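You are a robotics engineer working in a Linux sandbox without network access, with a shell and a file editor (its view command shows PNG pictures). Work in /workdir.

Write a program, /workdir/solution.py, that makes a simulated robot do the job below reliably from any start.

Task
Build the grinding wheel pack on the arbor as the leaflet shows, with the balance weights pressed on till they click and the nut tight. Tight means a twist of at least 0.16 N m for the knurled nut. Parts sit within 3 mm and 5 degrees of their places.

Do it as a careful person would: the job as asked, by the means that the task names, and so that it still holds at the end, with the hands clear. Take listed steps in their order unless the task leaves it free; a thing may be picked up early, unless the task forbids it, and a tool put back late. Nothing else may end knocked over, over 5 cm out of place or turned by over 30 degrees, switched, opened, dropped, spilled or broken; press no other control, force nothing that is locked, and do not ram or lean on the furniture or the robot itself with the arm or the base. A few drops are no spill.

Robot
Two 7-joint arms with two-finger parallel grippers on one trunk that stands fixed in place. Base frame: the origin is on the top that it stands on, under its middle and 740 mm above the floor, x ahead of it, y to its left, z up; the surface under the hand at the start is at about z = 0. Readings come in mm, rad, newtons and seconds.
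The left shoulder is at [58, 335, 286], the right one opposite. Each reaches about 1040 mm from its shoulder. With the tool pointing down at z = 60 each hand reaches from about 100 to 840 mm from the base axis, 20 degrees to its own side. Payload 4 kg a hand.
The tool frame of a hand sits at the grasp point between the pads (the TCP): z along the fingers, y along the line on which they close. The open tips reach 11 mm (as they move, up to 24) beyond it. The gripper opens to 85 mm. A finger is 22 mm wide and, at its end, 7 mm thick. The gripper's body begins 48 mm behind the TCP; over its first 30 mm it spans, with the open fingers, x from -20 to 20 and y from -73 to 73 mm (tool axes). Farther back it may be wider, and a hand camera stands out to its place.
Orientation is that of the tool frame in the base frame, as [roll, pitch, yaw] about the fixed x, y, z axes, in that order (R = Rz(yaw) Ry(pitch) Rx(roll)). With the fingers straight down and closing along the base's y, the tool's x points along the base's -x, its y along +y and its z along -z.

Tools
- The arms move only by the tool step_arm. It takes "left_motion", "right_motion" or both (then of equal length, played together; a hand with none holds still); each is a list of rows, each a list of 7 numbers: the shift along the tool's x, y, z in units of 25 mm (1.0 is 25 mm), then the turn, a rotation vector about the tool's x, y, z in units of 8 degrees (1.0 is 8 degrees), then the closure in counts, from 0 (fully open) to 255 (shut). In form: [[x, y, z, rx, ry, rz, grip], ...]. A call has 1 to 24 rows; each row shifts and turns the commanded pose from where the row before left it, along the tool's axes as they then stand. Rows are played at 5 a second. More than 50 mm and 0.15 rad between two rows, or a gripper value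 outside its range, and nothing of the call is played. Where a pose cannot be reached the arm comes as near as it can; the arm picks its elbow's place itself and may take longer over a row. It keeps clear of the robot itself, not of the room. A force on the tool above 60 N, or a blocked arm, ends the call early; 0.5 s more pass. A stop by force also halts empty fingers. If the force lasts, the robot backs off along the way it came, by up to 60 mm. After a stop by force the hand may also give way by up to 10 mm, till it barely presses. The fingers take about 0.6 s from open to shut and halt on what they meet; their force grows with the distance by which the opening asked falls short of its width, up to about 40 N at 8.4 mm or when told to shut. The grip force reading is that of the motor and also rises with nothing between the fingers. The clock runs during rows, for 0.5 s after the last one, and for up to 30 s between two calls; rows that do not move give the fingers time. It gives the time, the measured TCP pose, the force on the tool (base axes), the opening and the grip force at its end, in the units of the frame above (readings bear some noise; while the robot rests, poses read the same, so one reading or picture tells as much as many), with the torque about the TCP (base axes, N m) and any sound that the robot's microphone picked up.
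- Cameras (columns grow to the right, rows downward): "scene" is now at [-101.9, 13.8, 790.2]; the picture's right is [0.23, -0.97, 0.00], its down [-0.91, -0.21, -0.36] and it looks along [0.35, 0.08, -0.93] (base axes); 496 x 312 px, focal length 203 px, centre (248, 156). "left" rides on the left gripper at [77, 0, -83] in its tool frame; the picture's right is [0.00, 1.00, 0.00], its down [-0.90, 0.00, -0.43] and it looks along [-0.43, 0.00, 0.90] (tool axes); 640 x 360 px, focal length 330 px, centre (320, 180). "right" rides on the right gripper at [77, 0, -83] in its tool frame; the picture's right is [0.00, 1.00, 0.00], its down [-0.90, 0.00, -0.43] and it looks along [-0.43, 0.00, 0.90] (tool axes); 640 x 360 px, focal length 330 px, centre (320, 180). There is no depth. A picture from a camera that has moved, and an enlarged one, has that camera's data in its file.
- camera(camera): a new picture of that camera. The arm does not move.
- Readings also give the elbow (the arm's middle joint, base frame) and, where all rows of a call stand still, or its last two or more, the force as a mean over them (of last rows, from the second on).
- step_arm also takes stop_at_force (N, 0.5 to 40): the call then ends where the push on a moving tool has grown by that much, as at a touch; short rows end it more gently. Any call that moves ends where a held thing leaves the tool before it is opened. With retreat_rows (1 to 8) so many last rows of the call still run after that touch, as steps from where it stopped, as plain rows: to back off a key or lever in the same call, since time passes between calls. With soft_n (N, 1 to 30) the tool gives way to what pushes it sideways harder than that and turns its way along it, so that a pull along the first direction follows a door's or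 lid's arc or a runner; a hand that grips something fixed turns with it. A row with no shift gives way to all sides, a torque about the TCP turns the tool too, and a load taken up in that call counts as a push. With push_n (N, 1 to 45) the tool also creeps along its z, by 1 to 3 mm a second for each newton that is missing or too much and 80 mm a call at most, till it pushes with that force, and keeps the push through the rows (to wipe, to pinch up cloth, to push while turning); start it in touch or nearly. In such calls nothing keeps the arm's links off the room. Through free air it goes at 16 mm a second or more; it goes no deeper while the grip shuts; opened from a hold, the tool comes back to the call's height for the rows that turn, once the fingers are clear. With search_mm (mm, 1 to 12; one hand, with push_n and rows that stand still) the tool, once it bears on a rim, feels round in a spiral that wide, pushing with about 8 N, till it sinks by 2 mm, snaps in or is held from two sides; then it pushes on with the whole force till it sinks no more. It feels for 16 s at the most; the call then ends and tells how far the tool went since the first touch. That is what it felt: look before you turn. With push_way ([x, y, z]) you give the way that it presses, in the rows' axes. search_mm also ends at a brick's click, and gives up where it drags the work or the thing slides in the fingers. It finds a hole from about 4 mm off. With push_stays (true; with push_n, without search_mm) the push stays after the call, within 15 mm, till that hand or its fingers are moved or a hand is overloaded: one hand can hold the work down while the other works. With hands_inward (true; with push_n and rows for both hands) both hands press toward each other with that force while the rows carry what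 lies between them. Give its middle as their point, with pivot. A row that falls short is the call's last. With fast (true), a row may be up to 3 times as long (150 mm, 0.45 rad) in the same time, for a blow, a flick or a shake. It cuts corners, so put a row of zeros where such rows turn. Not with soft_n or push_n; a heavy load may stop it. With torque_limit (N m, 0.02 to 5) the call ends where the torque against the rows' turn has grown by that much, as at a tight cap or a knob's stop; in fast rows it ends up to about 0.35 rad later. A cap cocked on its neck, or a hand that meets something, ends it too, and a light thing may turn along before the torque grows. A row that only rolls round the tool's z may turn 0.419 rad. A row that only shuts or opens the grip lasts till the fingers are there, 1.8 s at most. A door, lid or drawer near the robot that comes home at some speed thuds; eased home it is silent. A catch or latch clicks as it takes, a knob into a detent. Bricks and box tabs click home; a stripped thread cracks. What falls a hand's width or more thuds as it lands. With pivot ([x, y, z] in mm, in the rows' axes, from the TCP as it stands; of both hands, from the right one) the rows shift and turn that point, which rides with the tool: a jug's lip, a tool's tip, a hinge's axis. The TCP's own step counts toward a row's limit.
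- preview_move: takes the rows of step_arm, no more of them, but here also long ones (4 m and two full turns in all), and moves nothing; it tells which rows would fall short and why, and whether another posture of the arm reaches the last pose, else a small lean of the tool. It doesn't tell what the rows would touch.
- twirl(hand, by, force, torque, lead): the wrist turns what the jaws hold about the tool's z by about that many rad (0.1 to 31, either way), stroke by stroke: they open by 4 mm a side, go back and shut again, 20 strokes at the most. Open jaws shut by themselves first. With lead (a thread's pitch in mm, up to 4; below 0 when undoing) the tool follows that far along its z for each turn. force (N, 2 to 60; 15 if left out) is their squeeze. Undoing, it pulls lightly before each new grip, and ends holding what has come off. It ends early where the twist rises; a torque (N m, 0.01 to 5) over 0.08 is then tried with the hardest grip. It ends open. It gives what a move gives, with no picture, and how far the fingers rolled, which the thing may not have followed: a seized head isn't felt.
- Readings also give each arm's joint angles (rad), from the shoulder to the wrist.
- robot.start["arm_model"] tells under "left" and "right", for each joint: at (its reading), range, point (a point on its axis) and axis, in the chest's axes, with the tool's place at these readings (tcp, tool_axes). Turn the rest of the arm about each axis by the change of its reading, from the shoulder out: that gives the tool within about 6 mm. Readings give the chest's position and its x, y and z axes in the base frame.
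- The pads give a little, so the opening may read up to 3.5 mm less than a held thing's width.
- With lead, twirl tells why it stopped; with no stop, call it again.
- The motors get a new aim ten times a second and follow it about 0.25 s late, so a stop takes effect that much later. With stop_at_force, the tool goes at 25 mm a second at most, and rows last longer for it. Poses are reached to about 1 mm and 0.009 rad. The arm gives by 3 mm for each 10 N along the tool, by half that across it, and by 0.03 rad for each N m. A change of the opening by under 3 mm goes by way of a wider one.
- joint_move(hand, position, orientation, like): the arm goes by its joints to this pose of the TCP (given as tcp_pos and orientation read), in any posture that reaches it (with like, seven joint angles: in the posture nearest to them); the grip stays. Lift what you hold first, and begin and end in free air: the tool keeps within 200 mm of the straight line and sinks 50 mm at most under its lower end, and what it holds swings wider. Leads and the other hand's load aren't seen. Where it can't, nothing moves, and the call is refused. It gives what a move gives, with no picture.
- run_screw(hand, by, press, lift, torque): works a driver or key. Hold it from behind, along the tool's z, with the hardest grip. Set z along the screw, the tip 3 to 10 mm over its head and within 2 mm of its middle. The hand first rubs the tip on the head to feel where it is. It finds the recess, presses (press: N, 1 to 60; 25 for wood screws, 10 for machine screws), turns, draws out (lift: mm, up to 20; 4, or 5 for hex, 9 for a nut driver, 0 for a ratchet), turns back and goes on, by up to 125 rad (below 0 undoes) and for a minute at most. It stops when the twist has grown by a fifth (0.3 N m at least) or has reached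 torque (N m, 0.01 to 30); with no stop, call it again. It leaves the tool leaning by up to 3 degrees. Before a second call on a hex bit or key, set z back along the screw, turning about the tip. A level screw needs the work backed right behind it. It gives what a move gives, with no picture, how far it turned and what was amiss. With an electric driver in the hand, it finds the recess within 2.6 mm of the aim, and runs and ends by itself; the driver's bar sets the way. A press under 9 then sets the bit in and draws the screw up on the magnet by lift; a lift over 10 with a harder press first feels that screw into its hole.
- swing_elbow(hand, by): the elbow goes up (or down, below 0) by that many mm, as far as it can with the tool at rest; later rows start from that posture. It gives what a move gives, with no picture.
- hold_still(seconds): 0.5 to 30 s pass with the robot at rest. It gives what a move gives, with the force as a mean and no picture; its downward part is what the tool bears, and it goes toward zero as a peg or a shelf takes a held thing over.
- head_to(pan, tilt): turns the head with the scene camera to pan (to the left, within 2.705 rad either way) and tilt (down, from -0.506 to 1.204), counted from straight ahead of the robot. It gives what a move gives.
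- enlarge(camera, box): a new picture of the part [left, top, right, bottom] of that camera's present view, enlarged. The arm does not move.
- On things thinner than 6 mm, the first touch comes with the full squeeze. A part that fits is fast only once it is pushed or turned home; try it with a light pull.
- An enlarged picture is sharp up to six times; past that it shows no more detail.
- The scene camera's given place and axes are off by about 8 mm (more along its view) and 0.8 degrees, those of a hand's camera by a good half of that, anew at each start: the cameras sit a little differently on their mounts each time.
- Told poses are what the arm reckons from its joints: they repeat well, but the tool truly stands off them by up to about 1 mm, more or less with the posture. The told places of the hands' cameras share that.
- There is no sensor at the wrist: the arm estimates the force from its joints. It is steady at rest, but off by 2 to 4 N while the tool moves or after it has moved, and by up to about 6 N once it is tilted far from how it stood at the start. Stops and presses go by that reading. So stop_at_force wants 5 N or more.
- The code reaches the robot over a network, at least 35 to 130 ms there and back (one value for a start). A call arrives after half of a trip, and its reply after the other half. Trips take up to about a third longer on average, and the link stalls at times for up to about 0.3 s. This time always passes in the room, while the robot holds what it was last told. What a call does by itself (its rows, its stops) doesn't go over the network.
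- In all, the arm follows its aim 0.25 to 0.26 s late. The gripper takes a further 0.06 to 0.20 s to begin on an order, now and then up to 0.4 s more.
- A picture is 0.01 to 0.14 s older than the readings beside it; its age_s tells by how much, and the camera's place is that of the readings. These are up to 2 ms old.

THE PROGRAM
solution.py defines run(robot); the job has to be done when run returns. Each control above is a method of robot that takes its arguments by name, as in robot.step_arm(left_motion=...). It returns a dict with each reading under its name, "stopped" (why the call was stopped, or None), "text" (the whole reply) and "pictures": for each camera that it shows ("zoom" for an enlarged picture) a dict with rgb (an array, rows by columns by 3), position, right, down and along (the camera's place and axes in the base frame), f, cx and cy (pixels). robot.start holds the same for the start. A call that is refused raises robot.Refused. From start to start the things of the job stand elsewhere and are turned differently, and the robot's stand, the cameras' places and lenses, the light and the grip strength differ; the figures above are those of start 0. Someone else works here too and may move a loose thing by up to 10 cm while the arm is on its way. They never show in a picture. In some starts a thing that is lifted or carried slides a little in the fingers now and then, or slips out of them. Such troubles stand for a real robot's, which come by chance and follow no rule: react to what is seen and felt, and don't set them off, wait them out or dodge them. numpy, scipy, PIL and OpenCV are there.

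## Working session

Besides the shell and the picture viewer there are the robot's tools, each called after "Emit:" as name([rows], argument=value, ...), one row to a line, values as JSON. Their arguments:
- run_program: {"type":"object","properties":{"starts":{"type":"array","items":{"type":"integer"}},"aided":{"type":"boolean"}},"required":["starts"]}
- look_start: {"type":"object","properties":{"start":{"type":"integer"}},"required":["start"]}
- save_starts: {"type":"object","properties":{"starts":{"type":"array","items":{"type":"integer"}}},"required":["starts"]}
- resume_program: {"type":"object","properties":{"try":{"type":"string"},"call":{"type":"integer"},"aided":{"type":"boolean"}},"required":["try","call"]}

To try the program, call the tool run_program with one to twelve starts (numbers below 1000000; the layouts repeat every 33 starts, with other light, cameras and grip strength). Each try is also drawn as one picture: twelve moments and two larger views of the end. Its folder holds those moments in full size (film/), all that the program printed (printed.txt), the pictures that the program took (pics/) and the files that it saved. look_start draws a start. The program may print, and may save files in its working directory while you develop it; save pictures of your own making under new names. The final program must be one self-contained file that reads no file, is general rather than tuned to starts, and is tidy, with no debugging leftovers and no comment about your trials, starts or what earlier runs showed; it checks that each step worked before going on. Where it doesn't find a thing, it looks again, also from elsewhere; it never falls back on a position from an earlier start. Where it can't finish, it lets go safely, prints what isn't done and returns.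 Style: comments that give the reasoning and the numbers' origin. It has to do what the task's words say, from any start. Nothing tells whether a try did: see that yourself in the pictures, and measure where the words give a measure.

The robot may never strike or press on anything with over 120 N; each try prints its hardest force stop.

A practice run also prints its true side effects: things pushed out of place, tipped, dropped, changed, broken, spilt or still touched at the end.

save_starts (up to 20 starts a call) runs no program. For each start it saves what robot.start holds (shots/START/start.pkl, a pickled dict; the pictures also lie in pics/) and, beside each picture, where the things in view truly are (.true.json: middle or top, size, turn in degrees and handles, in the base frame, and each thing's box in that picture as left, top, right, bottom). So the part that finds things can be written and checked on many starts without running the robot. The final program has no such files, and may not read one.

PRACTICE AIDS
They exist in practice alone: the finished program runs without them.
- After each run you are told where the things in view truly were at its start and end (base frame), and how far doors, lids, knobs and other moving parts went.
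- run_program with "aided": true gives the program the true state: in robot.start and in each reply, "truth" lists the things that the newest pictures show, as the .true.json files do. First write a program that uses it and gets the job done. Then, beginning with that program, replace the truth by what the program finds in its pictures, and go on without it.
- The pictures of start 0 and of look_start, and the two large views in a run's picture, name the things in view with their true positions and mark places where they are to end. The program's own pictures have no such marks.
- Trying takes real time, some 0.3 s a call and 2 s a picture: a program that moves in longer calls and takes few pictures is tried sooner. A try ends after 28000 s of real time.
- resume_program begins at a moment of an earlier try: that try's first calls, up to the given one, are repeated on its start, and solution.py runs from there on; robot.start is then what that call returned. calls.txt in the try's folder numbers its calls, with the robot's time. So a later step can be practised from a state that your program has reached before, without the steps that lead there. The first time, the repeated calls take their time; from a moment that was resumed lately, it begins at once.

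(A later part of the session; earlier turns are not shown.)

View /workdir/pics/m_scene_0.png

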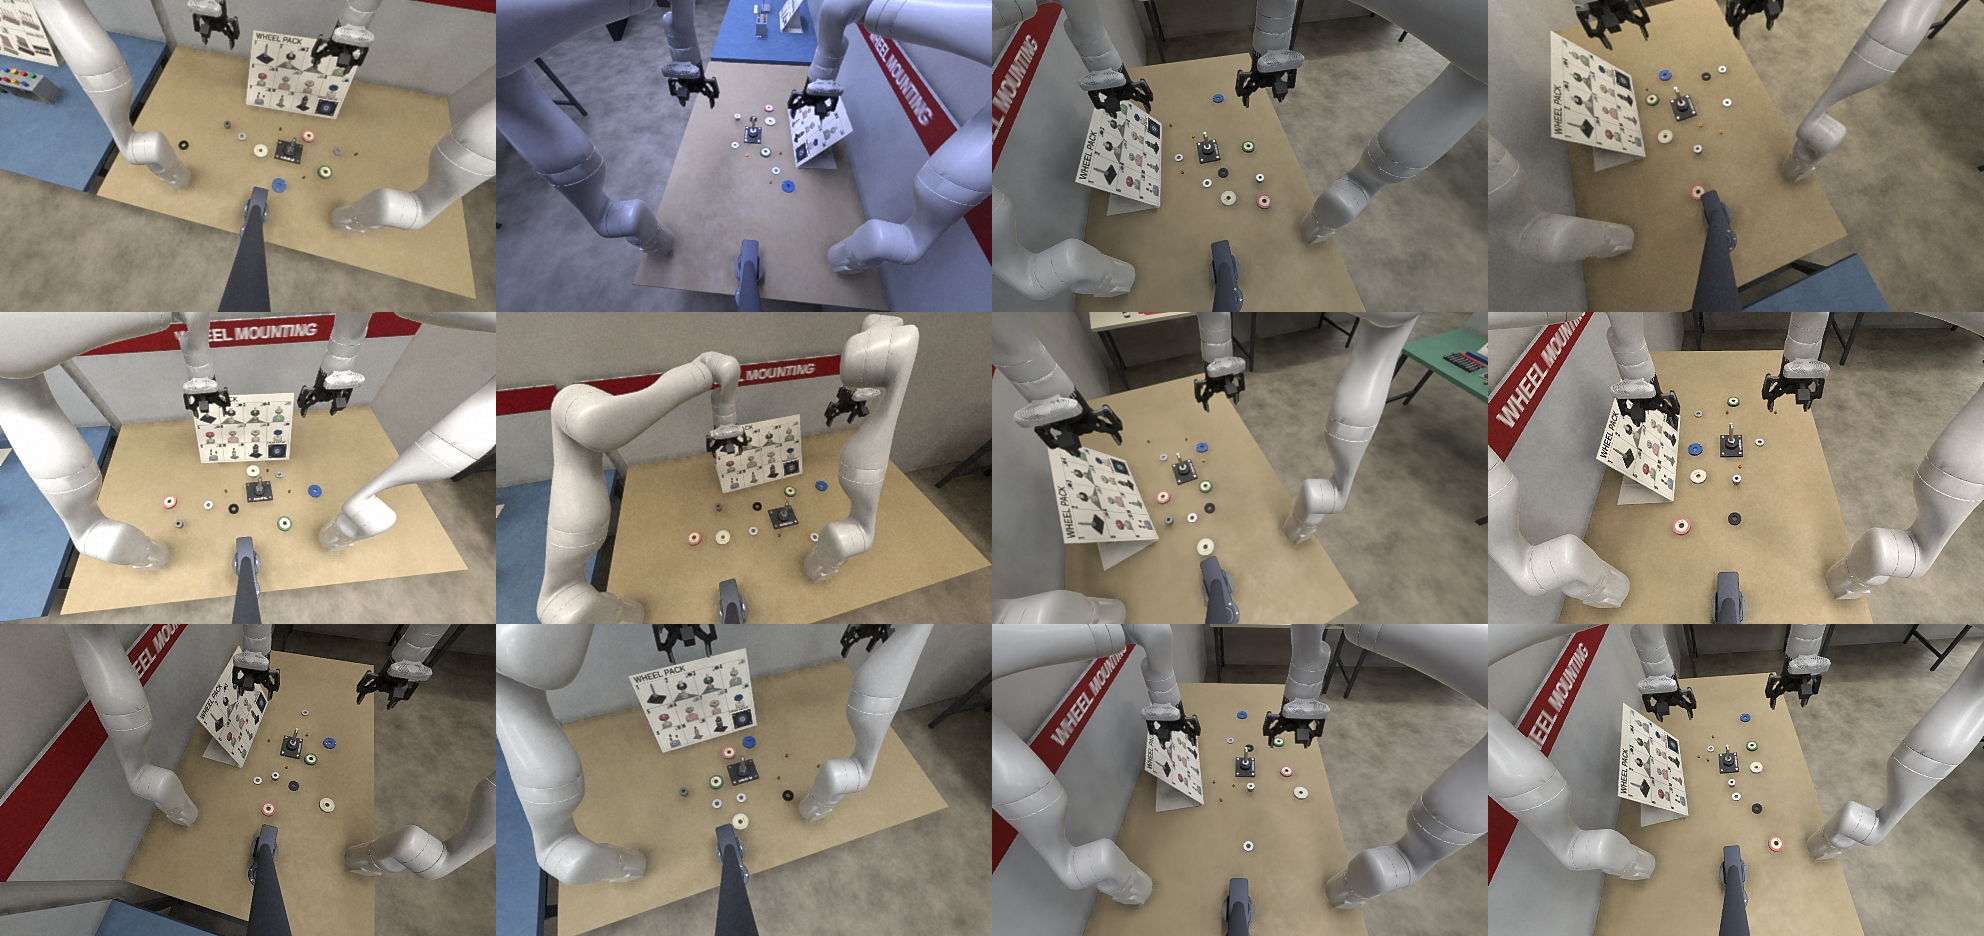

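```bash
cd /workdir; cat > t1.py <<'E'
import json,glob,pickle,numpy as np
for s in range(33):
    th=json.load(open(f'shots/{s}/pics/000_scene.true.json'))['things']
    st=pickle.load(open(f'shots/{s}/start.pkl','rb'))
    P=np.array([t['centre'] for t in th if t['name']!='leaflet'])
    L=[t for t in th if t['name']=='leaflet']
    print(s,len(P),P.min(0)[:2],P.max(0)[:2],L and (L[0]['centre'],L[0]['yaw']),st['left_tcp_pos'],st['right_tcp_pos'],st['head pan, tilt'],st['pictures']['scene']['f'],st['pictures']['left']['f'],st['pictures']['right']['f'], set(t['tilt'] for t in th), st['chest position'])
E
python3 t1.py
cat > solution.py <<'E'
import numpy as np
from PIL import Image
def run(robot):
    r=robot.enlarge(camera='scene',box=[240,25,370,125])
    Image.fromarray(r['pictures']['zoom']['rgb']).save('z_leaf.png')
    print({k:(v if k!='rgb' else v.shape) for k,v in r['pictures']['zoom'].items()})
    print(r['text'])
    r=robot.enlarge(camera='scene',box=[250,125,340,200])
    print({k:(v if k!='rgb' else v.shape) for k,v in r['pictures']['zoom'].items()})
    r=robot.enlarge(camera='right',box=[200,120,410,260])
    print({k:(v if k!='rgb' else v.shape) for k,v in r['pictures']['zoom'].items()})
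    r=robot.enlarge(camera='right',box=[400,110,610,250])
    print({k:(v if k!='rgb' else v.shape) for k,v in r['pictures']['zoom'].items()})
    r=robot.enlarge(camera='right',box=[0,0,640,360])
    print({k:(v if k!='rgb' else v.shape) for k,v in r['pictures']['zoom'].items()})
    r=robot.enlarge(camera='scene',box=[0,0,496,312])
    print({k:(v if k!='rgb' else v.shape) for k,v in r['pictures']['zoom'].items()})
    r=robot.step_arm(right_motion=[[1,0,0,0,0,0,0]]*6)
    print(r['text']); print(r.keys(), r['pictures'].keys())
    r=robot.preview_move(right_motion=[[-30,0,0,0,0,0,0]])
    print(r)
    print(dir(robot))
E
```

```text
0 9 [ 126. -284.] [379. 364.] ([579.0, -46.0, 133.0], -87.0) [478.5, 257.3, 301.4] [443.3, -123.5, 319.7] [0.232, 1.201] 203.4 329.9 329.9 {0} [-0.1, 0.1, 285.9]
1 11 [ 334. -154.] [836. 113.] ([651.0, -280.0, 133.0], -177.0) [413.6, 200.4, 375.4] [430.5, -161.7, 335.0] [0.096, 0.965] 198.0 329.9 329.9 {0} [-0.1, 0.0, 285.7]
2 11 [ 200. -200.] [801. 131.] ([485.0, 280.0, 133.0], -3.0) [425.4, 174.2, 346.9] [327.1, -185.5, 404.0] [-0.239, 0.977] 221.0 329.9 329.9 {0} [0.1, 0.2, 285.7]
3 11 [ 111. -248.] [681. 102.] ([536.0, 262.0, 133.0], -4.0) [456.9, 50.5, 377.1] [373.7, -268.4, 372.6] [-0.4, 1.178] 215.2 329.9 329.9 {0} [0.1, 0.1, 285.8]
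4 10 [ 131. -321.] [382. 302.] ([539.0, -39.0, 133.0], -93.0) [452.1, 79.4, 305.8] [374.9, -266.8, 350.0] [-0.093, 1.019] 196.8 329.9 329.9 {0} [0.0, -0.1, 285.9]
5 8 [ 164. -524.] [398. 104.] ([572.0, -251.0, 133.0], -87.0) [451.3, -84.1, 277.5] [470.1, -540.1, 327.0] [-0.232, 0.873] 202.3 329.9 329.9 {0} [0.0, -0.0, 285.9]
6 11 [ 136. -134.] [721.  94.] ([424.0, 273.0, 133.0], 9.0) [348.2, 142.9, 402.1] [415.6, -194.7, 364.5] [-0.41, 0.974] 210.9 329.9 329.9 {0} [0.0, -0.1, 285.9]
7 11 [ 243. -222.] [844. 150.] ([541.0, 290.0, 133.0], 2.0) [419.4, 189.0, 306.4] [427.8, -168.5, 344.2] [-0.03, 0.963] 256.1 329.9 329.9 {0} [0.1, 0.1, 285.9]
8 11 [ 161. -203.] [705.  90.] ([532.0, 255.0, 133.0], -4.0) [435.1, 146.5, 305.1] [492.3, -230.7, 305.5] [0.265, 1.131] 201.1 329.9 329.9 {0} [-0.1, -0.2, 285.8]
9 8 [  90. -266.] [409. 109.] ([572.0, -45.0, 133.0], -88.0) [457.7, -44.6, 407.7] [449.5, -580.2, 310.7] [-0.298, 1.152] 222.7 329.9 329.9 {0} [0.1, 0.0, 285.9]
10 11 [ 207. -255.] [955. 117.] ([566.0, 285.0, 133.0], 11.0) [417.2, 194.3, 322.0] [353.8, -127.9, 384.0] [0.007, 0.946] 228.9 329.9 329.9 {0} [-0.1, 0.1, 285.7]
11 11 [  86. -169.] [773. 122.] ([428.0, 290.0, 133.0], 8.0) [438.0, 139.3, 341.9] [409.0, -210.2, 383.9] [-0.099, 1.047] 202.1 329.9 329.9 {0} [-0.1, 0.1, 285.9]
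12 11 [ 346. -235.] [800. 124.] ([580.0, 295.0, 133.0], 5.0) [418.6, 190.1, 329.6] [418.9, -190.1, 321.5] [-0.148, 0.874] 225.7 329.9 329.9 {0} [-0.1, -0.1, 285.8]
13 11 [ 154. -233.] [780. 139.] ([441.0, 291.0, 133.0], 4.0) [457.0, 49.8, 399.8] [461.9, -286.6, 340.4] [-0.354, 1.087] 227.0 329.9 329.9 {0} [-0.0, -0.1, 285.9]
14 9 [  39. -352.] [348. 144.] ([538.0, -259.0, 133.0], -87.0) [539.5, -65.9, 311.2] [375.6, -577.7, 348.9] [-0.206, 1.216] 205.0 329.9 329.9 {0} [0.1, 0.0, 285.8]
15 11 [ 252. -273.] [881.  97.] ([529.0, 255.0, 133.0], 0.0) [357.4, 117.7, 362.9] [414.5, -198.7, 392.1] [-0.155, 0.944] 245.2 329.9 329.9 {0} [-0.0, -0.0, 285.9]
16 11 [348. -98.] [902. 168.] ([585.0, -264.0, 133.0], -175.0) [323.6, 192.3, 406.5] [366.7, -80.8, 323.7] [0.18, 0.916] 219.3 329.9 329.9 {0} [0.0, 0.0, 286.0]
17 11 [ 124. -201.] [831. 104.] ([457.0, 268.0, 133.0], -10.0) [416.9, 195.1, 360.1] [466.7, -279.5, 333.5] [-0.164, 1.026] 205.4 329.9 329.9 {0} [0.2, 0.1, 285.7]
18 11 [ 275. -206.] [897. 126.] ([564.0, 291.0, 133.0], 5.0) [368.2, 76.6, 322.5] [386.9, -249.0, 391.2] [-0.192, 0.934] 196.8 329.9 329.9 {0} [-0.1, 0.0, 285.8]
19 9 [ 138. -313.] [407. 317.] ([583.0, -146.0, 133.0], -80.0) [460.3, 10.0, 396.2] [427.2, -458.5, 347.1] [0.201, 1.124] 255.9 329.9 329.9 {0} [-0.0, -0.1, 285.8]
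20 10 [  63. -376.] [403. 264.] ([557.0, -217.0, 133.0], -93.0) [541.4, -45.7, 301.8] [356.3, -536.7, 356.8] [-0.106, 1.168] 207.3 329.9 329.9 {0} [-0.0, -0.0, 285.9]
21 10 [ 329. -108.] [873. 197.] ([494.0, -283.0, 133.0], 171.0) [423.0, 179.5, 333.2] [434.2, -151.3, 349.8] [0.206, 0.906] 192.3 329.9 329.9 {0} [0.0, 0.1, 285.9]
22 9 [ 104. -409.] [393. 335.] ([589.0, -124.0, 133.0], -94.0) [429.6, 164.4, 344.9] [460.6, -288.7, 303.3] [-0.328, 0.995] 193.3 329.9 329.9 {0} [0.0, 0.0, 285.8]
23 11 [ 248. -226.] [899.  88.] ([494.0, 264.0, 133.0], 6.0) [366.0, 87.9, 341.8] [381.7, -255.9, 362.8] [-0.456, 1.1] 243.8 329.9 329.9 {0} [0.0, 0.0, 285.8]
24 11 [ 322. -206.] [885.  93.] ([486.0, 280.0, 133.0], -8.0) [364.2, 93.4, 359.9] [484.8, -245.7, 326.4] [-0.311, 0.813] 210.7 329.9 329.9 {0} [0.2, 0.0, 285.7]
25 8 [  54. -552.] [399.  84.] ([518.0, -213.0, 133.0], -88.0) [539.0, -68.2, 322.4] [426.0, -654.9, 304.0] [-0.318, 1.145] 188.5 329.9 329.9 {0} [0.0, -0.0, 285.9]
26 11 [ 130. -181.] [725. 101.] ([503.0, 275.0, 133.0], -4.0) [429.6, 164.1, 345.9] [419.0, -190.2, 368.9] [-0.152, 1.045] 234.8 329.9 329.9 {0} [0.1, -0.0, 285.9]
27 11 [ 199. -205.] [735. 125.] ([435.0, 290.0, 133.0], -1.0) [433.9, 152.3, 313.6] [349.9, -137.6, 394.6] [0.112, 1.04] 205.5 329.9 329.9 {0} [-0.1, -0.0, 285.8]
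28 11 [ 224. -252.] [929. 104.] ([464.0, 263.0, 133.0], -5.0) [450.5, 92.0, 312.3] [413.1, -201.9, 377.5] [0.126, 0.894] 205.6 329.9 329.9 {0} [-0.0, 0.0, 285.7]
29 11 [ 279. -233.] [773. 184.] ([447.0, 276.0, 133.0], 2.0) [422.1, 184.0, 299.9] [470.8, -270.8, 300.4] [-0.243, 0.995] 196.6 329.9 329.9 {0} [-0.0, 0.1, 285.8]
30 11 [ 171. -197.] [743. 114.] ([605.0, 218.0, 133.0], -2.0) [438.0, 139.4, 325.0] [379.4, -260.1, 367.0] [-0.073, 1.011] 239.6 329.9 329.9 {0} [0.1, -0.1, 285.9]
31 11 [ 105. -216.] [749. 119.] ([446.0, 297.0, 133.0], 10.0) [413.5, 200.0, 308.4] [416.0, -196.5, 326.0] [-0.061, 1.058] 241.3 329.9 329.9 {0} [-0.1, -0.2, 286.0]
32 9 [  94. -552.] [405. 149.] ([567.0, -146.0, 133.0], -88.0) [542.9, -16.9, 345.9] [340.2, -491.6, 388.2] [-0.394, 1.134] 199.3 329.9 329.9 {0} [-0.0, 0.1, 285.7]
```

Emit:
run_program(starts=[0], aided=true)

```text
start 0: the program ran to its end; ended at 2 s after 8 calls; force stops 0; side effects: none; picture: runs/003_start0/film.png
truly, at the start (base frame, mm): back flange middle [197.0, 364.0, 5.0], turned -98.0 degrees; abrasive wheel middle [227.0, -240.0, 7.0], turned -45.0 degrees; spacer ring middle [300.0, 132.0, 5.0], turned 167.0 degrees; abrasive wheel middle [374.0, -151.0, 7.0], turned 75.0 degrees; spacer ring middle [335.0, -284.0, 5.0], turned -167.0 degrees; abrasive wheel middle [252.0, 37.0, 7.0], turned 21.0 degrees; balance flange middle [126.0, -67.0, 9.0], turned 22.0 degrees; balance weight middle [379.0, -24.0, 7.0], turned 85.0 degrees; knurled nut middle [334.0, 207.0, 15.0], turned -123.0 degrees; leaflet middle [579.0, -46.0, 133.0], turned -87.0 degrees
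truly, at the end (base frame, mm): back flange middle [197.0, 364.0, 5.0], turned -98.0 degrees; abrasive wheel middle [227.0, -240.0, 7.0], turned -45.0 degrees; spacer ring middle [300.0, 132.0, 5.0], turned 167.0 degrees; abrasive wheel middle [374.0, -151.0, 7.0], turned 75.0 degrees; spacer ring middle [335.0, -284.0, 5.0], turned -167.0 degrees; abrasive wheel middle [252.0, 37.0, 7.0], turned 21.0 degrees; balance flange middle [126.0, -67.0, 9.0], turned 22.0 degrees; balance weight middle [379.0, -24.0, 7.0], turned 85.0 degrees; balance weight middle [340.0, -360.0, 7.0], turned -86.0 degrees; knurled nut middle [334.0, 207.0, 15.0], turned -123.0 degrees; leaflet middle [579.0, -46.0, 133.0], turned -87.0 degrees
ntation', 'right_contact_force', 'right_wrist_torque', 'right_finger_gap', 'right_grasp_force', 'right_joint angles', 'right_elbow', "right joints allow a turn about the tool's z of", 'chest position', 'chest axes', 'head pan, tilt', 'truth', 'pictures']) dict_keys([])
{'stopped': None, 'text': 'right hand would fall short: row 1 (row 1: joint 4, 6 at its end (1 is at the shoulder); short by 368.0 mm and 0.0 rad; no clear posture reaches the last pose from here)', 'right hand would fall short': 'row 1 (row 1: joint 4, 6 at its end (1 is at the shoulder); short by 368.0 mm and 0.0 rad; no clear posture reaches the last pose from here)', 'truth': [{'name': 'back flange', 'centre': [197.0, 364.0, 5.0], 'size': [44.0, 44.0, 9.0], 'yaw': -98.0, 'tilt': 0, 'foot_top_z': [0.0, 9.0]}, {'name': 'abrasive wheel', 'centre': [227.0, -240.0, 7.0], 'size': [58.0, 58.0, 13.0], 'yaw': -45.0, 'tilt': 0, 'foot_top_z': [0.0, 13.0]}, {'name': 'spacer ring', 'centre': [300.0, 132.0, 5.0], 'size': [36.0, 36.0, 9.0], 'yaw': 167.0, 'tilt': 0, 'foot_top_z': [0.0, 9.0]}, {'name':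 'abrasive wheel', 'centre': [374.0, -151.0, 7.0], 'size': [58.0, 58.0, 13.0], 'yaw': 75.0, 'tilt': 0, 'foot_top_z': [0.0, 13.0]}, {'name': 'spacer ring', 'centre': [335.0, -284.0, 5.0], 'size': [36.0, 36.0, 9.0], 'yaw': -167.0, 'tilt': 0, 'foot_top_z': [0.0, 9.0]}, {'name': 'abrasive wheel', 'centre': [252.0, 37.0, 7.0], 'size': [58.0, 58.0, 13.0], 'yaw': 21.0, 'tilt': 0, 'foot_top_z': [0.0, 13.0]}, {'name': 'balance flange', 'centre': [126.0, -67.0, 9.0], 'size': [58.0, 58.0, 18.0], 'yaw': 22.0, 'tilt': 0, 'foot_top_z': [0.0, 18.0]}, {'name': 'balance weight', 'centre': [379.0, -24.0, 7.0], 'size': [12.0, 12.0, 14.0], 'yaw': 85.0, 'tilt': 0, 'foot_top_z': [0.0, 14.0]}, {'name': 'knurled nut', 'centre': [334.0, 207.0, 15.0], 'size': [32.0, 32.0, 30.0], 'yaw': -123.0, 'tilt': 0, 'foot_top_z': [0.0, 30.0]}, {'name': 'leaflet', 'centre': [579.0, -46.0, 133.0], 'size': [420.0, 193.0, 265.0], 'yaw': -87.0, 'tilt': 0, 'foot_top_z': [0.0, 265.0]}], 'pictures': {}}
['Refused', '__class__', '__delattr__', '__dict__', '__dir__', '__doc__', '__eq__', '__firstlineno__', '__format__', '__ge__', '__getattr__', '__getattribute__', '__getstate__', '__gt__', '__hash__', '__init__', '__init_subclass__', '__le__', '__lt__', '__module__', '__ne__', '__new__', '__reduce__', '__reduce_ex__', '__repr__', '__setattr__', '__sizeof__', '__static_attributes__', '__str__', '__subclasshook__', '__weakref__', '_answer', '_n', 'start']
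```

```bash
cd /workdir/runs/003_start0; ls -R; cat calls.txt; head -c 3500 printed.txt
```

```text
.:
calls.txt
film
film.png
pics
printed.txt
solution.py
z_leaf.png

./film:
00_0s.png
01_0s.png
02_0s.png
03_0s.png
04_0s.png
05_0s.png
06_2s.png
07_2s.png
08_2s.png
09_2s.png
10_2s.png
11_2s.png

./pics:
000_left.json
000_left.png
000_right.json
000_right.png
000_scene.json
000_scene.png
001_zoom.json
001_zoom.png
002_zoom.json
002_zoom.png
003_zoom.json
003_zoom.png
004_zoom.json
004_zoom.png
005_zoom.json
005_zoom.png
006_zoom.json
006_zoom.png
1 0.1 s enlarge
2 0.2 s enlarge
3 0.2 s enlarge
4 0.3 s enlarge
5 0.3 s enlarge
6 0.4 s enlarge
7 2.1 s step_arm
8 2.2 s preview_move
{'position': array([-101.9,   13.8,  790.2]), 'right': array([ 0.2306, -0.9731,  0.    ]), 'down': array([-0.9069, -0.2149, -0.3624]), 'along': array([ 0.3526,  0.0835, -0.932 ]), 'f': 634.5, 'cx': 70.2, 'cy': 408.7, 'age_s': 0.025, 'rgb': (312, 496, 3)}
3.12 times; it has an f, cx and cy of its own
{'position': array([-101.9,   13.8,  790.2]), 'right': array([ 0.2306, -0.9731,  0.    ]), 'down': array([-0.9069, -0.2149, -0.3624]), 'along': array([ 0.3526,  0.0835, -0.932 ]), 'f': 846.0, 'cx': 52.5, 'cy': 129.0, 'age_s': 0.031, 'rgb': (312, 496, 3)}
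{'position': array([ 367.3, -123.6,  403.4]), 'right': array([ 0.0017,  1.    , -0.0014]), 'down': array([ 9.026e-01, -8.000e-04,  4.304e-01]), 'along': array([ 0.4304, -0.002 , -0.9026]), 'f': 848.2, 'cx': 358.6, 'cy': 154.3, 'age_s': 0.054, 'rgb': (360, 640, 3)}
{'position': array([ 367.3, -123.6,  403.4]), 'right': array([ 0.0017,  1.    , -0.0014]), 'down': array([ 9.027e-01, -9.000e-04,  4.303e-01]), 'along': array([ 0.4303, -0.002 , -0.9027]), 'f': 848.2, 'cx': -155.7, 'cy': 180.0, 'age_s': 0.037, 'rgb': (360, 640, 3)}
{'position': array([ 367.2, -123.6,  403.4]), 'right': array([ 0.0018,  1.    , -0.0014]), 'down': array([ 9.027e-01, -9.000e-04,  4.303e-01]), 'along': array([ 0.4303, -0.002 , -0.9027]), 'f': 329.9, 'cx': 320.0, 'cy': 180.0, 'age_s': 0.03, 'rgb': (360, 640, 3)}
{'position': array([-101.9,   13.8,  790.2]), 'right': array([ 0.2306, -0.9731,  0.    ]), 'down': array([-0.9069, -0.2149, -0.3624]), 'along': array([ 0.3526,  0.0835, -0.932 ]), 'f': 203.4, 'cx': 248.0, 'cy': 156.0, 'age_s': 0.04, 'rgb': (312, 496, 3)}
time_s: 2.1
left_tcp_pos: [478.5, 257.3, 301.4]
left_orientation: [3.142, -0.002, -3.14]
left_contact_force: [0.4, 0.5, -0.1]
left_wrist_torque: [-0.04, 0.13, -0.04]
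left_finger_gap: 85.2
left_grasp_force: 0.0
left_joint angles: [-0.332, 0.377, -0.721, 1.511, 0.25, 1.351, 2.73]
left_elbow: [200.0, 385.9, 679.1]
right_tcp_pos: [292.4, -122.7, 319.4]
right_orientation: [-3.14, 0.003, 3.14]
right_contact_force: [-0.2, -0.4, 0.4]
right_wrist_torque: [0.0, -0.08, -0.08]
right_finger_gap: 85.2
right_grasp_force: 0.1
right_joint angles: [0.003, 0.047, -0.749, 1.785, 0.037, 1.319, 2.379]
right_elbow: [75.0, -336.9, 705.9]
right joints allow a turn about the tool's z of: [5.411, -0.698]
chest position: [-0.1, 0.1, 285.9]
chest axes: [[1.0, 0.0, 0.0], [0.0, 1.0, 0.0], [0.0, 0.0, 1.0]]
head pan, tilt: [0.232, 1.201]
dict_keys(['stopped', 'text', 'time_s', 'left_tcp_pos', 'left_orientation', 'left_contact_force', 'left_wrist_torque', 'left_finger_gap', 'left_grasp_force', 'left_joint angles', 'left_elbow', 'right_tcp_pos', 'right_orientation', 'right_contact_force', 'right_wrist_torque', 'right_finger_gap', 'right_grasp_force', 'right_joint angles', 'right_elbow', "right joints allow a turn about the tool's z of", 'chest position', 'chest axes', 'head pan, tilt', 'truth', 'pictures']) dict_keys([])
{'stopped': None, 'text': 'right hand would fall short: row 1 (row 1: joint 4, 6 at its end (1 is at the shoulder); short by 368.0 mm and 0.0 rad; no clear posture reaches the last pose from here)', 'right hand would fall short': 'row 1 (row 1: joint 4, 6 at its end (1 is at the shoulder); short by 368.0 mm and 0.0 rad; no clear posture reaches the last pose from here)', 'truth': [{'name': 'back flange', 'centre': [197.0, 364.0, 5.0], 'size': [44.0, 44.0, 9.0], 'yaw': -98.0, 'tilt': 0, 'foot_top_z': [0.0, 9.0]}, {'name': 'abrasive wheel', 'centre': [227.0, -240.0, 7.0], 'size': [
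```

View /workdir/runs/003_start0/z_leaf.png

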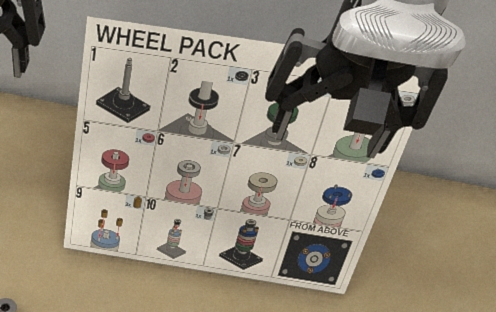

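View /workdir/runs/003_start0/film.png

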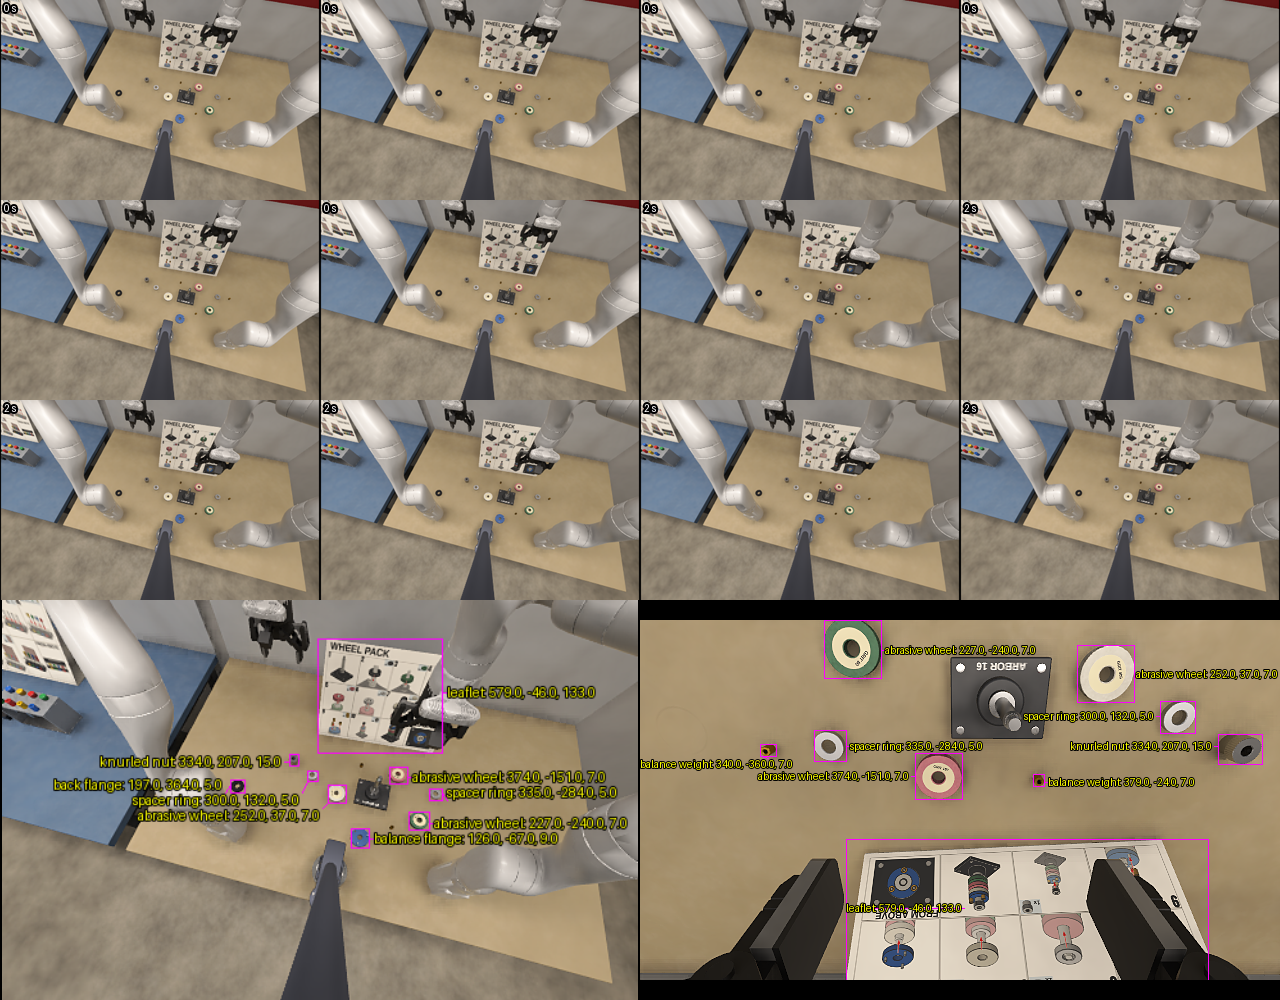

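```bash
mkdir -p /workdir/dev; cd /workdir/dev; cat > lib0.py <<'E'
import numpy as np, cv2, pickle, time
from PIL import Image
from scipy.spatial.transform import Rotation as Rot
def rpy(o): return Rot.from_euler('xyz',o).as_matrix()
def down(yaw=0.0,tilt=0.0):
    # yaw: heading the fingers lean to / camera looks to
    return Rot.from_euler('z',yaw).as_matrix()@Rot.from_euler('y',-tilt).as_matrix()@np.diag([-1.,1,-1])
class B:
    def __init__(s,robot):
        s.r=robot; s.last=robot.start; s.grip={'left':0,'right':0}; s.n=0
    def call(s,name,**k):
        r=getattr(s.r,name)(**k)
        if 'left_tcp_pos' in r: s.last=r
        if r.get('stopped'): print('STOP',name,r['stopped'])
        return r
    def pose(s,h): return np.array(s.last[h+'_tcp_pos'],float),rpy(s.last[h+'_orientation'])
    def rows(s,h,p,R,step=40,astep=0.13,n=None):
        p0,R0=s.pose(h); rv=Rot.from_matrix(R0.T@R).as_rotvec(); d=np.array(p,float)-p0
        n=n or max(1,int(np.ceil(max(np.linalg.norm(d)/step,np.linalg.norm(rv)/astep))))
        out=[]
        for i in range(n):
            Ri=R0@Rot.from_rotvec(rv*i/n).as_matrix()
            out.append([*(Ri.T@d/n/25),*(np.degrees(rv/n)/8),s.grip[h]])
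        return [[float(x) for x in r] for r in out]
    def go(s,h,p,R=None,step=40,**k):
        if R is None: R=s.pose(h)[1]
        rows=s.rows(h,p,R,step)
        for i in range(0,len(rows),24):
            r=s.call('step_arm',**{h+'_motion':rows[i:i+24]},**k)
            if r['stopped']: break
        return r
    def jm(s,h,p,R,**k):
        return s.call('joint_move',hand=h,position=[float(x) for x in p],orientation=[float(x) for x in Rot.from_matrix(R).as_euler('xyz')],**k)
    def setgrip(s,h,g,n=1):
        s.grip[h]=g; return s.call('step_arm',**{h+'_motion':[[0,0,0,0,0,0,g]]*n})
    def show(s,h,tag=''):
        L=s.last; print(tag,L['time_s'],L[h+'_tcp_pos'],L[h+'_orientation'],'F',L[h+'_contact_force'],'T',L[h+'_wrist_torque'],'gap',L[h+'_finger_gap'],L[h+'_grasp_force'],{k:v for k,v in L.items() if not k.startswith(('left','right','chest','head','pict','truth','text','time')) and v})
    def cam(s,c):
        return s.r.camera(camera=c)['pictures'][c]
    def zoom(s,c,pic,P,half):
        u,v=proj(pic,P); H,W=pic['rgb'].shape[:2]
        hh=half*H/W
        u=np.clip(u,half,W-half); v=np.clip(v,hh,H-hh)
        return s.r.enlarge(camera=c,box=[int(u-half),int(v-hh),int(u+half),int(v+hh)])['pictures']['zoom']
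    def save(s,name,pic):
        Image.fromarray(pic['rgb']).save(name+'.png')
        pickle.dump({**pic,'state':{k:v for k,v in s.last.items() if k not in('pictures','text')}},open(name+'.pkl','wb'))
def proj(pic,P):
    d=np.asarray(P,float)-pic['position']
    z=d@pic['along']
    return np.stack([pic['cx']+pic['f']*(d@pic['right'])/z,pic['cy']+pic['f']*(d@pic['down'])/z],-1)
def back(pic,uv,z):
    uv=np.asarray(uv,float)
    d=pic['along']+((uv[...,0:1]-pic['cx'])*pic['right']+(uv[...,1:2]-pic['cy'])*pic['down'])/pic['f']
    return pic['position']+d*((z-pic['position'][2])/d[...,2:3])
E
cat > e1.py <<'E'
def run(robot):
    b=B(robot)
    b.go('right',[300,-250,330]); b.show('right')
    b.jm('left',[330,10,260],down(0,np.radians(75))); b.show('left')
    b.go('left',[300,-40,290],down(0,np.radians(40))); b.show('left')
    pic=b.cam('left'); b.save('leaf',pic)
    b.go('left',[250,-50,320],down(0,np.radians(50))); b.show('left')
    pic=b.cam('left'); b.save('leaf2',pic)
    # leaflet face
    yaw=np.radians(-87); ex=np.array([np.cos(yaw),np.sin(yaw),0]); ey=np.array([-np.sin(yaw),np.cos(yaw),0])
    c=np.array([579,-46,0.])
    for j,hz in enumerate((195,120,45)):
        for i,sx in enumerate((-150,-50,50,150)):
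            P=c+ex*sx-ey*96*(1-hz/265)+[0,0,hz]
            b.save(f'L{j}{i}',b.zoom('left',pic,P,75))
E
cat lib0.py e1.py > ../solution.py
```

```text
(no output)
```

Emit:
run_program(starts=[0])

```text
start 0: the program ran to its end; ended at 14 s after 18 calls; force stops 0; side effects: none; picture: runs/004_start0/film.png
truly, at the start (base frame, mm): back flange middle [197.0, 364.0, 5.0], turned -98.0 degrees; abrasive wheel middle [227.0, -240.0, 7.0], turned -45.0 degrees; spacer ring middle [300.0, 132.0, 5.0], turned 167.0 degrees; abrasive wheel middle [374.0, -151.0, 7.0], turned 75.0 degrees; spacer ring middle [335.0, -284.0, 5.0], turned -167.0 degrees; abrasive wheel middle [252.0, 37.0, 7.0], turned 21.0 degrees; balance flange middle [126.0, -67.0, 9.0], turned 22.0 degrees; balance weight middle [379.0, -24.0, 7.0], turned 85.0 degrees; knurled nut middle [334.0, 207.0, 15.0], turned -123.0 degrees; leaflet middle [579.0, -46.0, 133.0], turned -87.0 degrees
truly, at the end (base frame, mm): back flange middle [197.0, 364.0, 5.0], turned -98.0 degrees; abrasive wheel middle [227.0, -240.0, 7.0], turned -45.0 degrees; spacer ring middle [300.0, 132.0, 5.0], turned 167.0 degrees; abrasive wheel middle [374.0, -151.0, 7.0], turned 75.0 degrees; spacer ring middle [335.0, -284.0, 5.0], turned -167.0 degrees; abrasive wheel middle [252.0, 37.0, 7.0], turned 21.0 degrees; balance weight middle [379.0, -24.0, 7.0], turned 85.0 degrees; balance weight middle [340.0, -360.0, 7.0], turned -86.0 degrees; leaflet middle [579.0, -46.0, 133.0], turned -87.0 degrees
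 1.6 [299.1, -250.0, 330.0] [3.14, 0.003, 3.14] F [-0.5, -1.1, -0.4] T [0.22, -0.05, 0.07] gap 85.2 0.1 {}
 9.2 [330.3, 10.3, 260.5] [-3.138, 1.307, -3.135] F [-1.3, -0.2, -1.4] T [0.08, -0.39, 0.28] gap 85.2 0.1 {}
 10.8 [299.0, -40.1, 289.9] [3.136, 0.7, 3.133] F [-0.6, -1.4, -0.5] T [0.16, -0.26, 0.31] gap 85.2 0.0 {}
 11.9 [250.6, -50.7, 320.5] [-3.131, 0.873, -3.128] F [-0.2, -1.4, -1.1] T [0.33, -0.32, 0.28] gap 85.2 0.1 {}
```

```bash
cd /workdir/runs/004_start0; python3 -c "
from PIL import Image
for k,js in enumerate(([(0,0),(0,1),(0,2),(0,3),(1,0),(1,1)],[(1,2),(1,3),(2,0),(2,1),(2,2),(2,3)])):
    im=Image.new('RGB',(640*3,720))
    for n,(j,i) in enumerate(js): im.paste(Image.open(f'L{j}{i}.png').rotate(180),((n%3)*640,(n//3)*360))
    im.save(f'/workdir/pics/leaf{k}.png')
"
```

```text
(no output)
```

View /workdir/pics/leaf0.png

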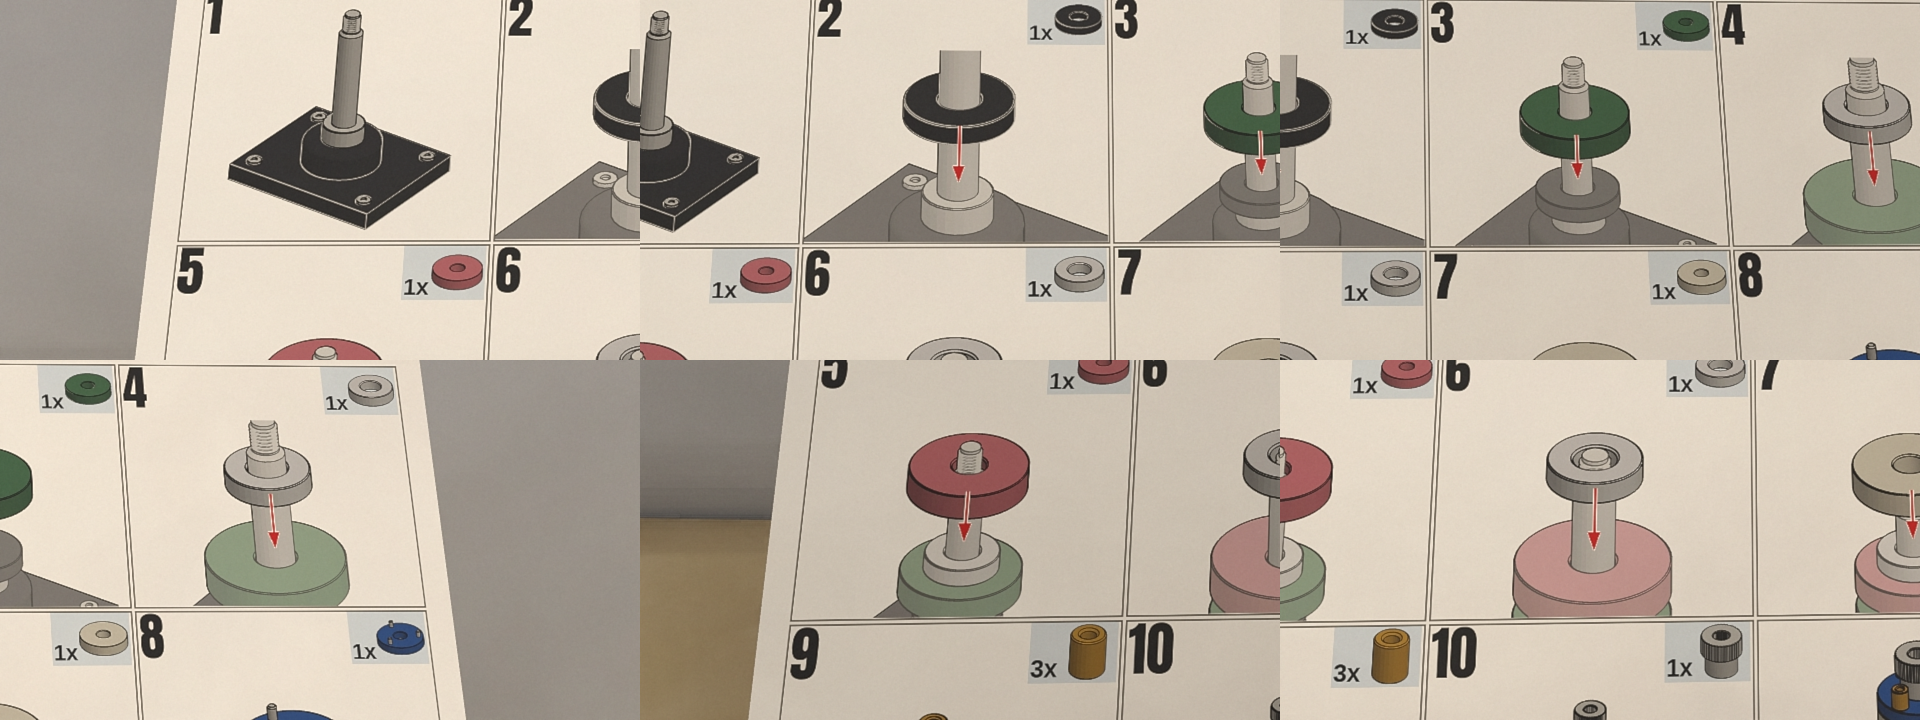

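View /workdir/pics/leaf1.png

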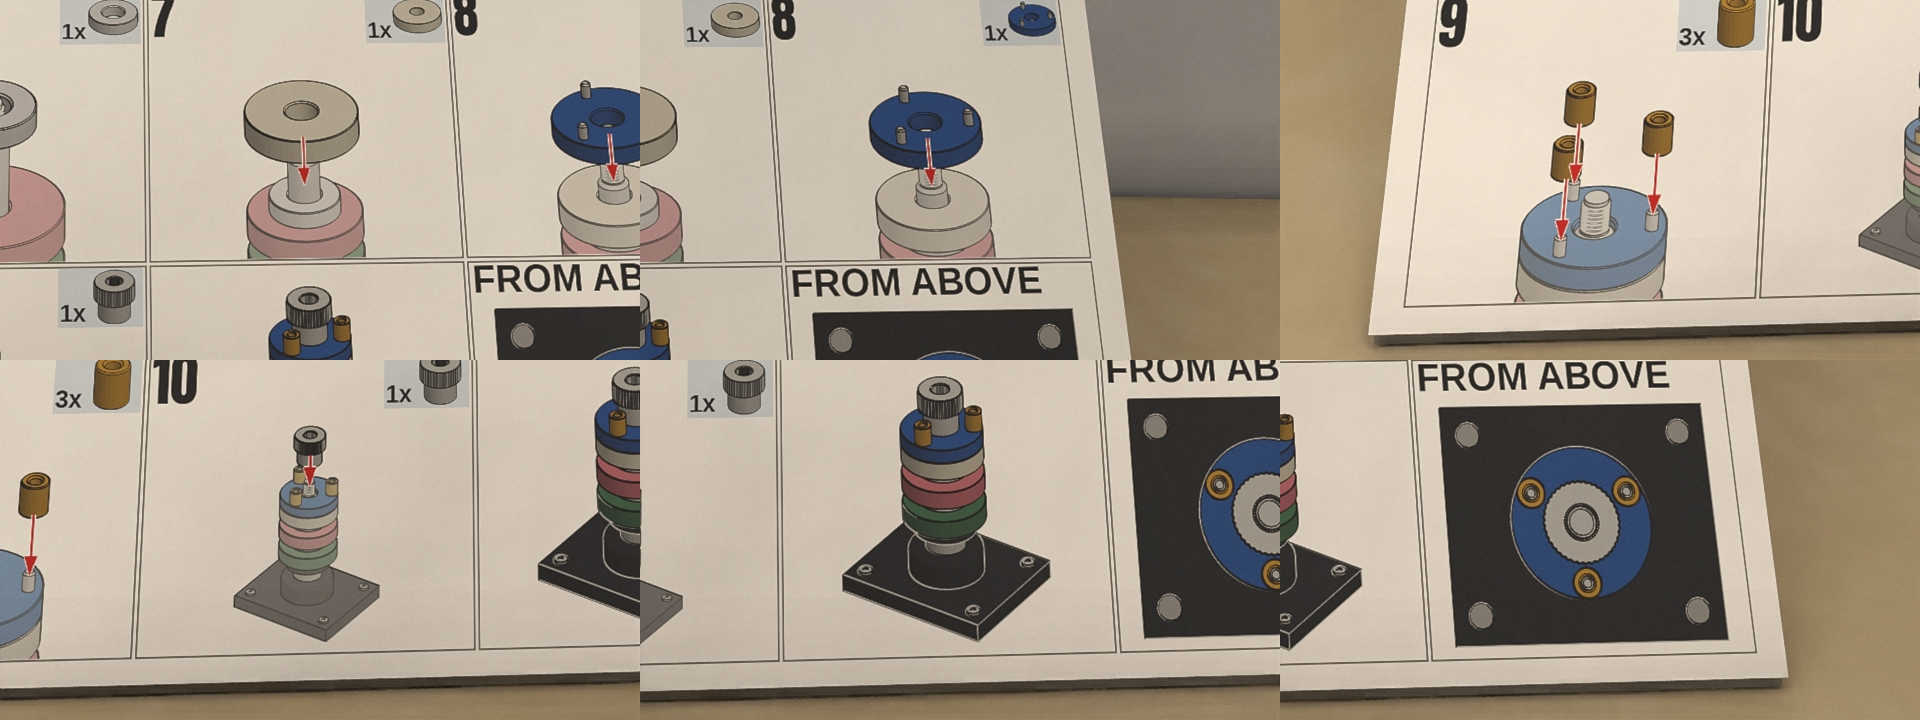

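```bash
cd /workdir/dev; cat > t2.py <<'E'
from lib0 import *
import json
W,H=200,134
im=np.zeros((H*5,W*7,3),np.uint8)
for s in range(33):
    st=pickle.load(open(f'../shots/{s}/start.pkl','rb'))
    L=[t for t in json.load(open(f'../shots/{s}/pics/000_scene.true.json'))['things'] if t['name']=='leaflet'][0]
    yaw=np.radians(L['yaw']); ex=np.array([np.cos(yaw),np.sin(yaw),0]); ey=np.array([-np.sin(yaw),np.cos(yaw),0])
    c=np.array([*L['centre'][:2],0.])
    sx,hz=np.meshgrid(np.linspace(-215,215,W),np.linspace(270,-5,H))
    P=c+ex*sx[...,None]-ey*96*(1-hz[...,None]/265)+np.array([0,0,1])*hz[...,None]
    pic=st['pictures']['scene']; uv=proj(pic,P).astype(np.float32)-.5
    im[s//7*H:(s//7+1)*H,s%7*W:(s%7+1)*W]=cv2.remap(pic['rgb'],uv[...,0],uv[...,1],cv2.INTER_CUBIC)
Image.fromarray(im).save('../pics/leafs.png')
E
python3 t2.py
cat > e2.py <<'E'
def run(robot):
    b=B(robot)
    T=[t for t in robot.start['truth']]
    b.go('right',[330,-100,200]); b.show('right')
    pic=b.cam('right'); b.save('a',pic)
    for n,P in (('arb',[270,-80,40]),('pink',[374,-151,7]),('w',[379,-24,7]),('cream',[252,37,7]),('green',[227,-240,7])):
        b.save('a_'+n,b.zoom('right',pic,P,110 if n=='arb' else 60))
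    b.go('right',[150,-120,120]); b.show('right')
    pic=b.cam('right'); b.save('b',pic)
    b.save('b_blue',b.zoom('right',pic,[126,-67,9],90))
    b.go('right',[200,-330,250]); b.show('right')
    b.go('left',[280,200,140],down(0,np.radians(0))); b.show('left')
    pic=b.cam('left'); b.save('c',pic)
    b.save('c_nut',b.zoom('left',pic,[334,207,15],60))
    b.save('c_sp',b.zoom('left',pic,[300,132,5],60))
    b.go('left',[230,300,140],down(0,np.radians(0))); b.show('left')
    pic=b.cam('left'); b.save('d',pic)
    b.save('d_bf',b.zoom('left',pic,[197,364,5],70))
    b.go('left',[280,120,200],down(0,np.radians(0))); b.show('left')
    b.go('left',[280,50,130],down(np.radians(-90),np.radians(35))); b.show('left')
    pic=b.cam('left'); b.save('e',pic)
    b.save('e_arb',b.zoom('left',pic,[270,-80,70],190))
    b.save('e_top',b.zoom('left',pic,[270,-80,120],70))
E
cat lib0.py e2.py > ../solution.py
```

```text
(no output)
```

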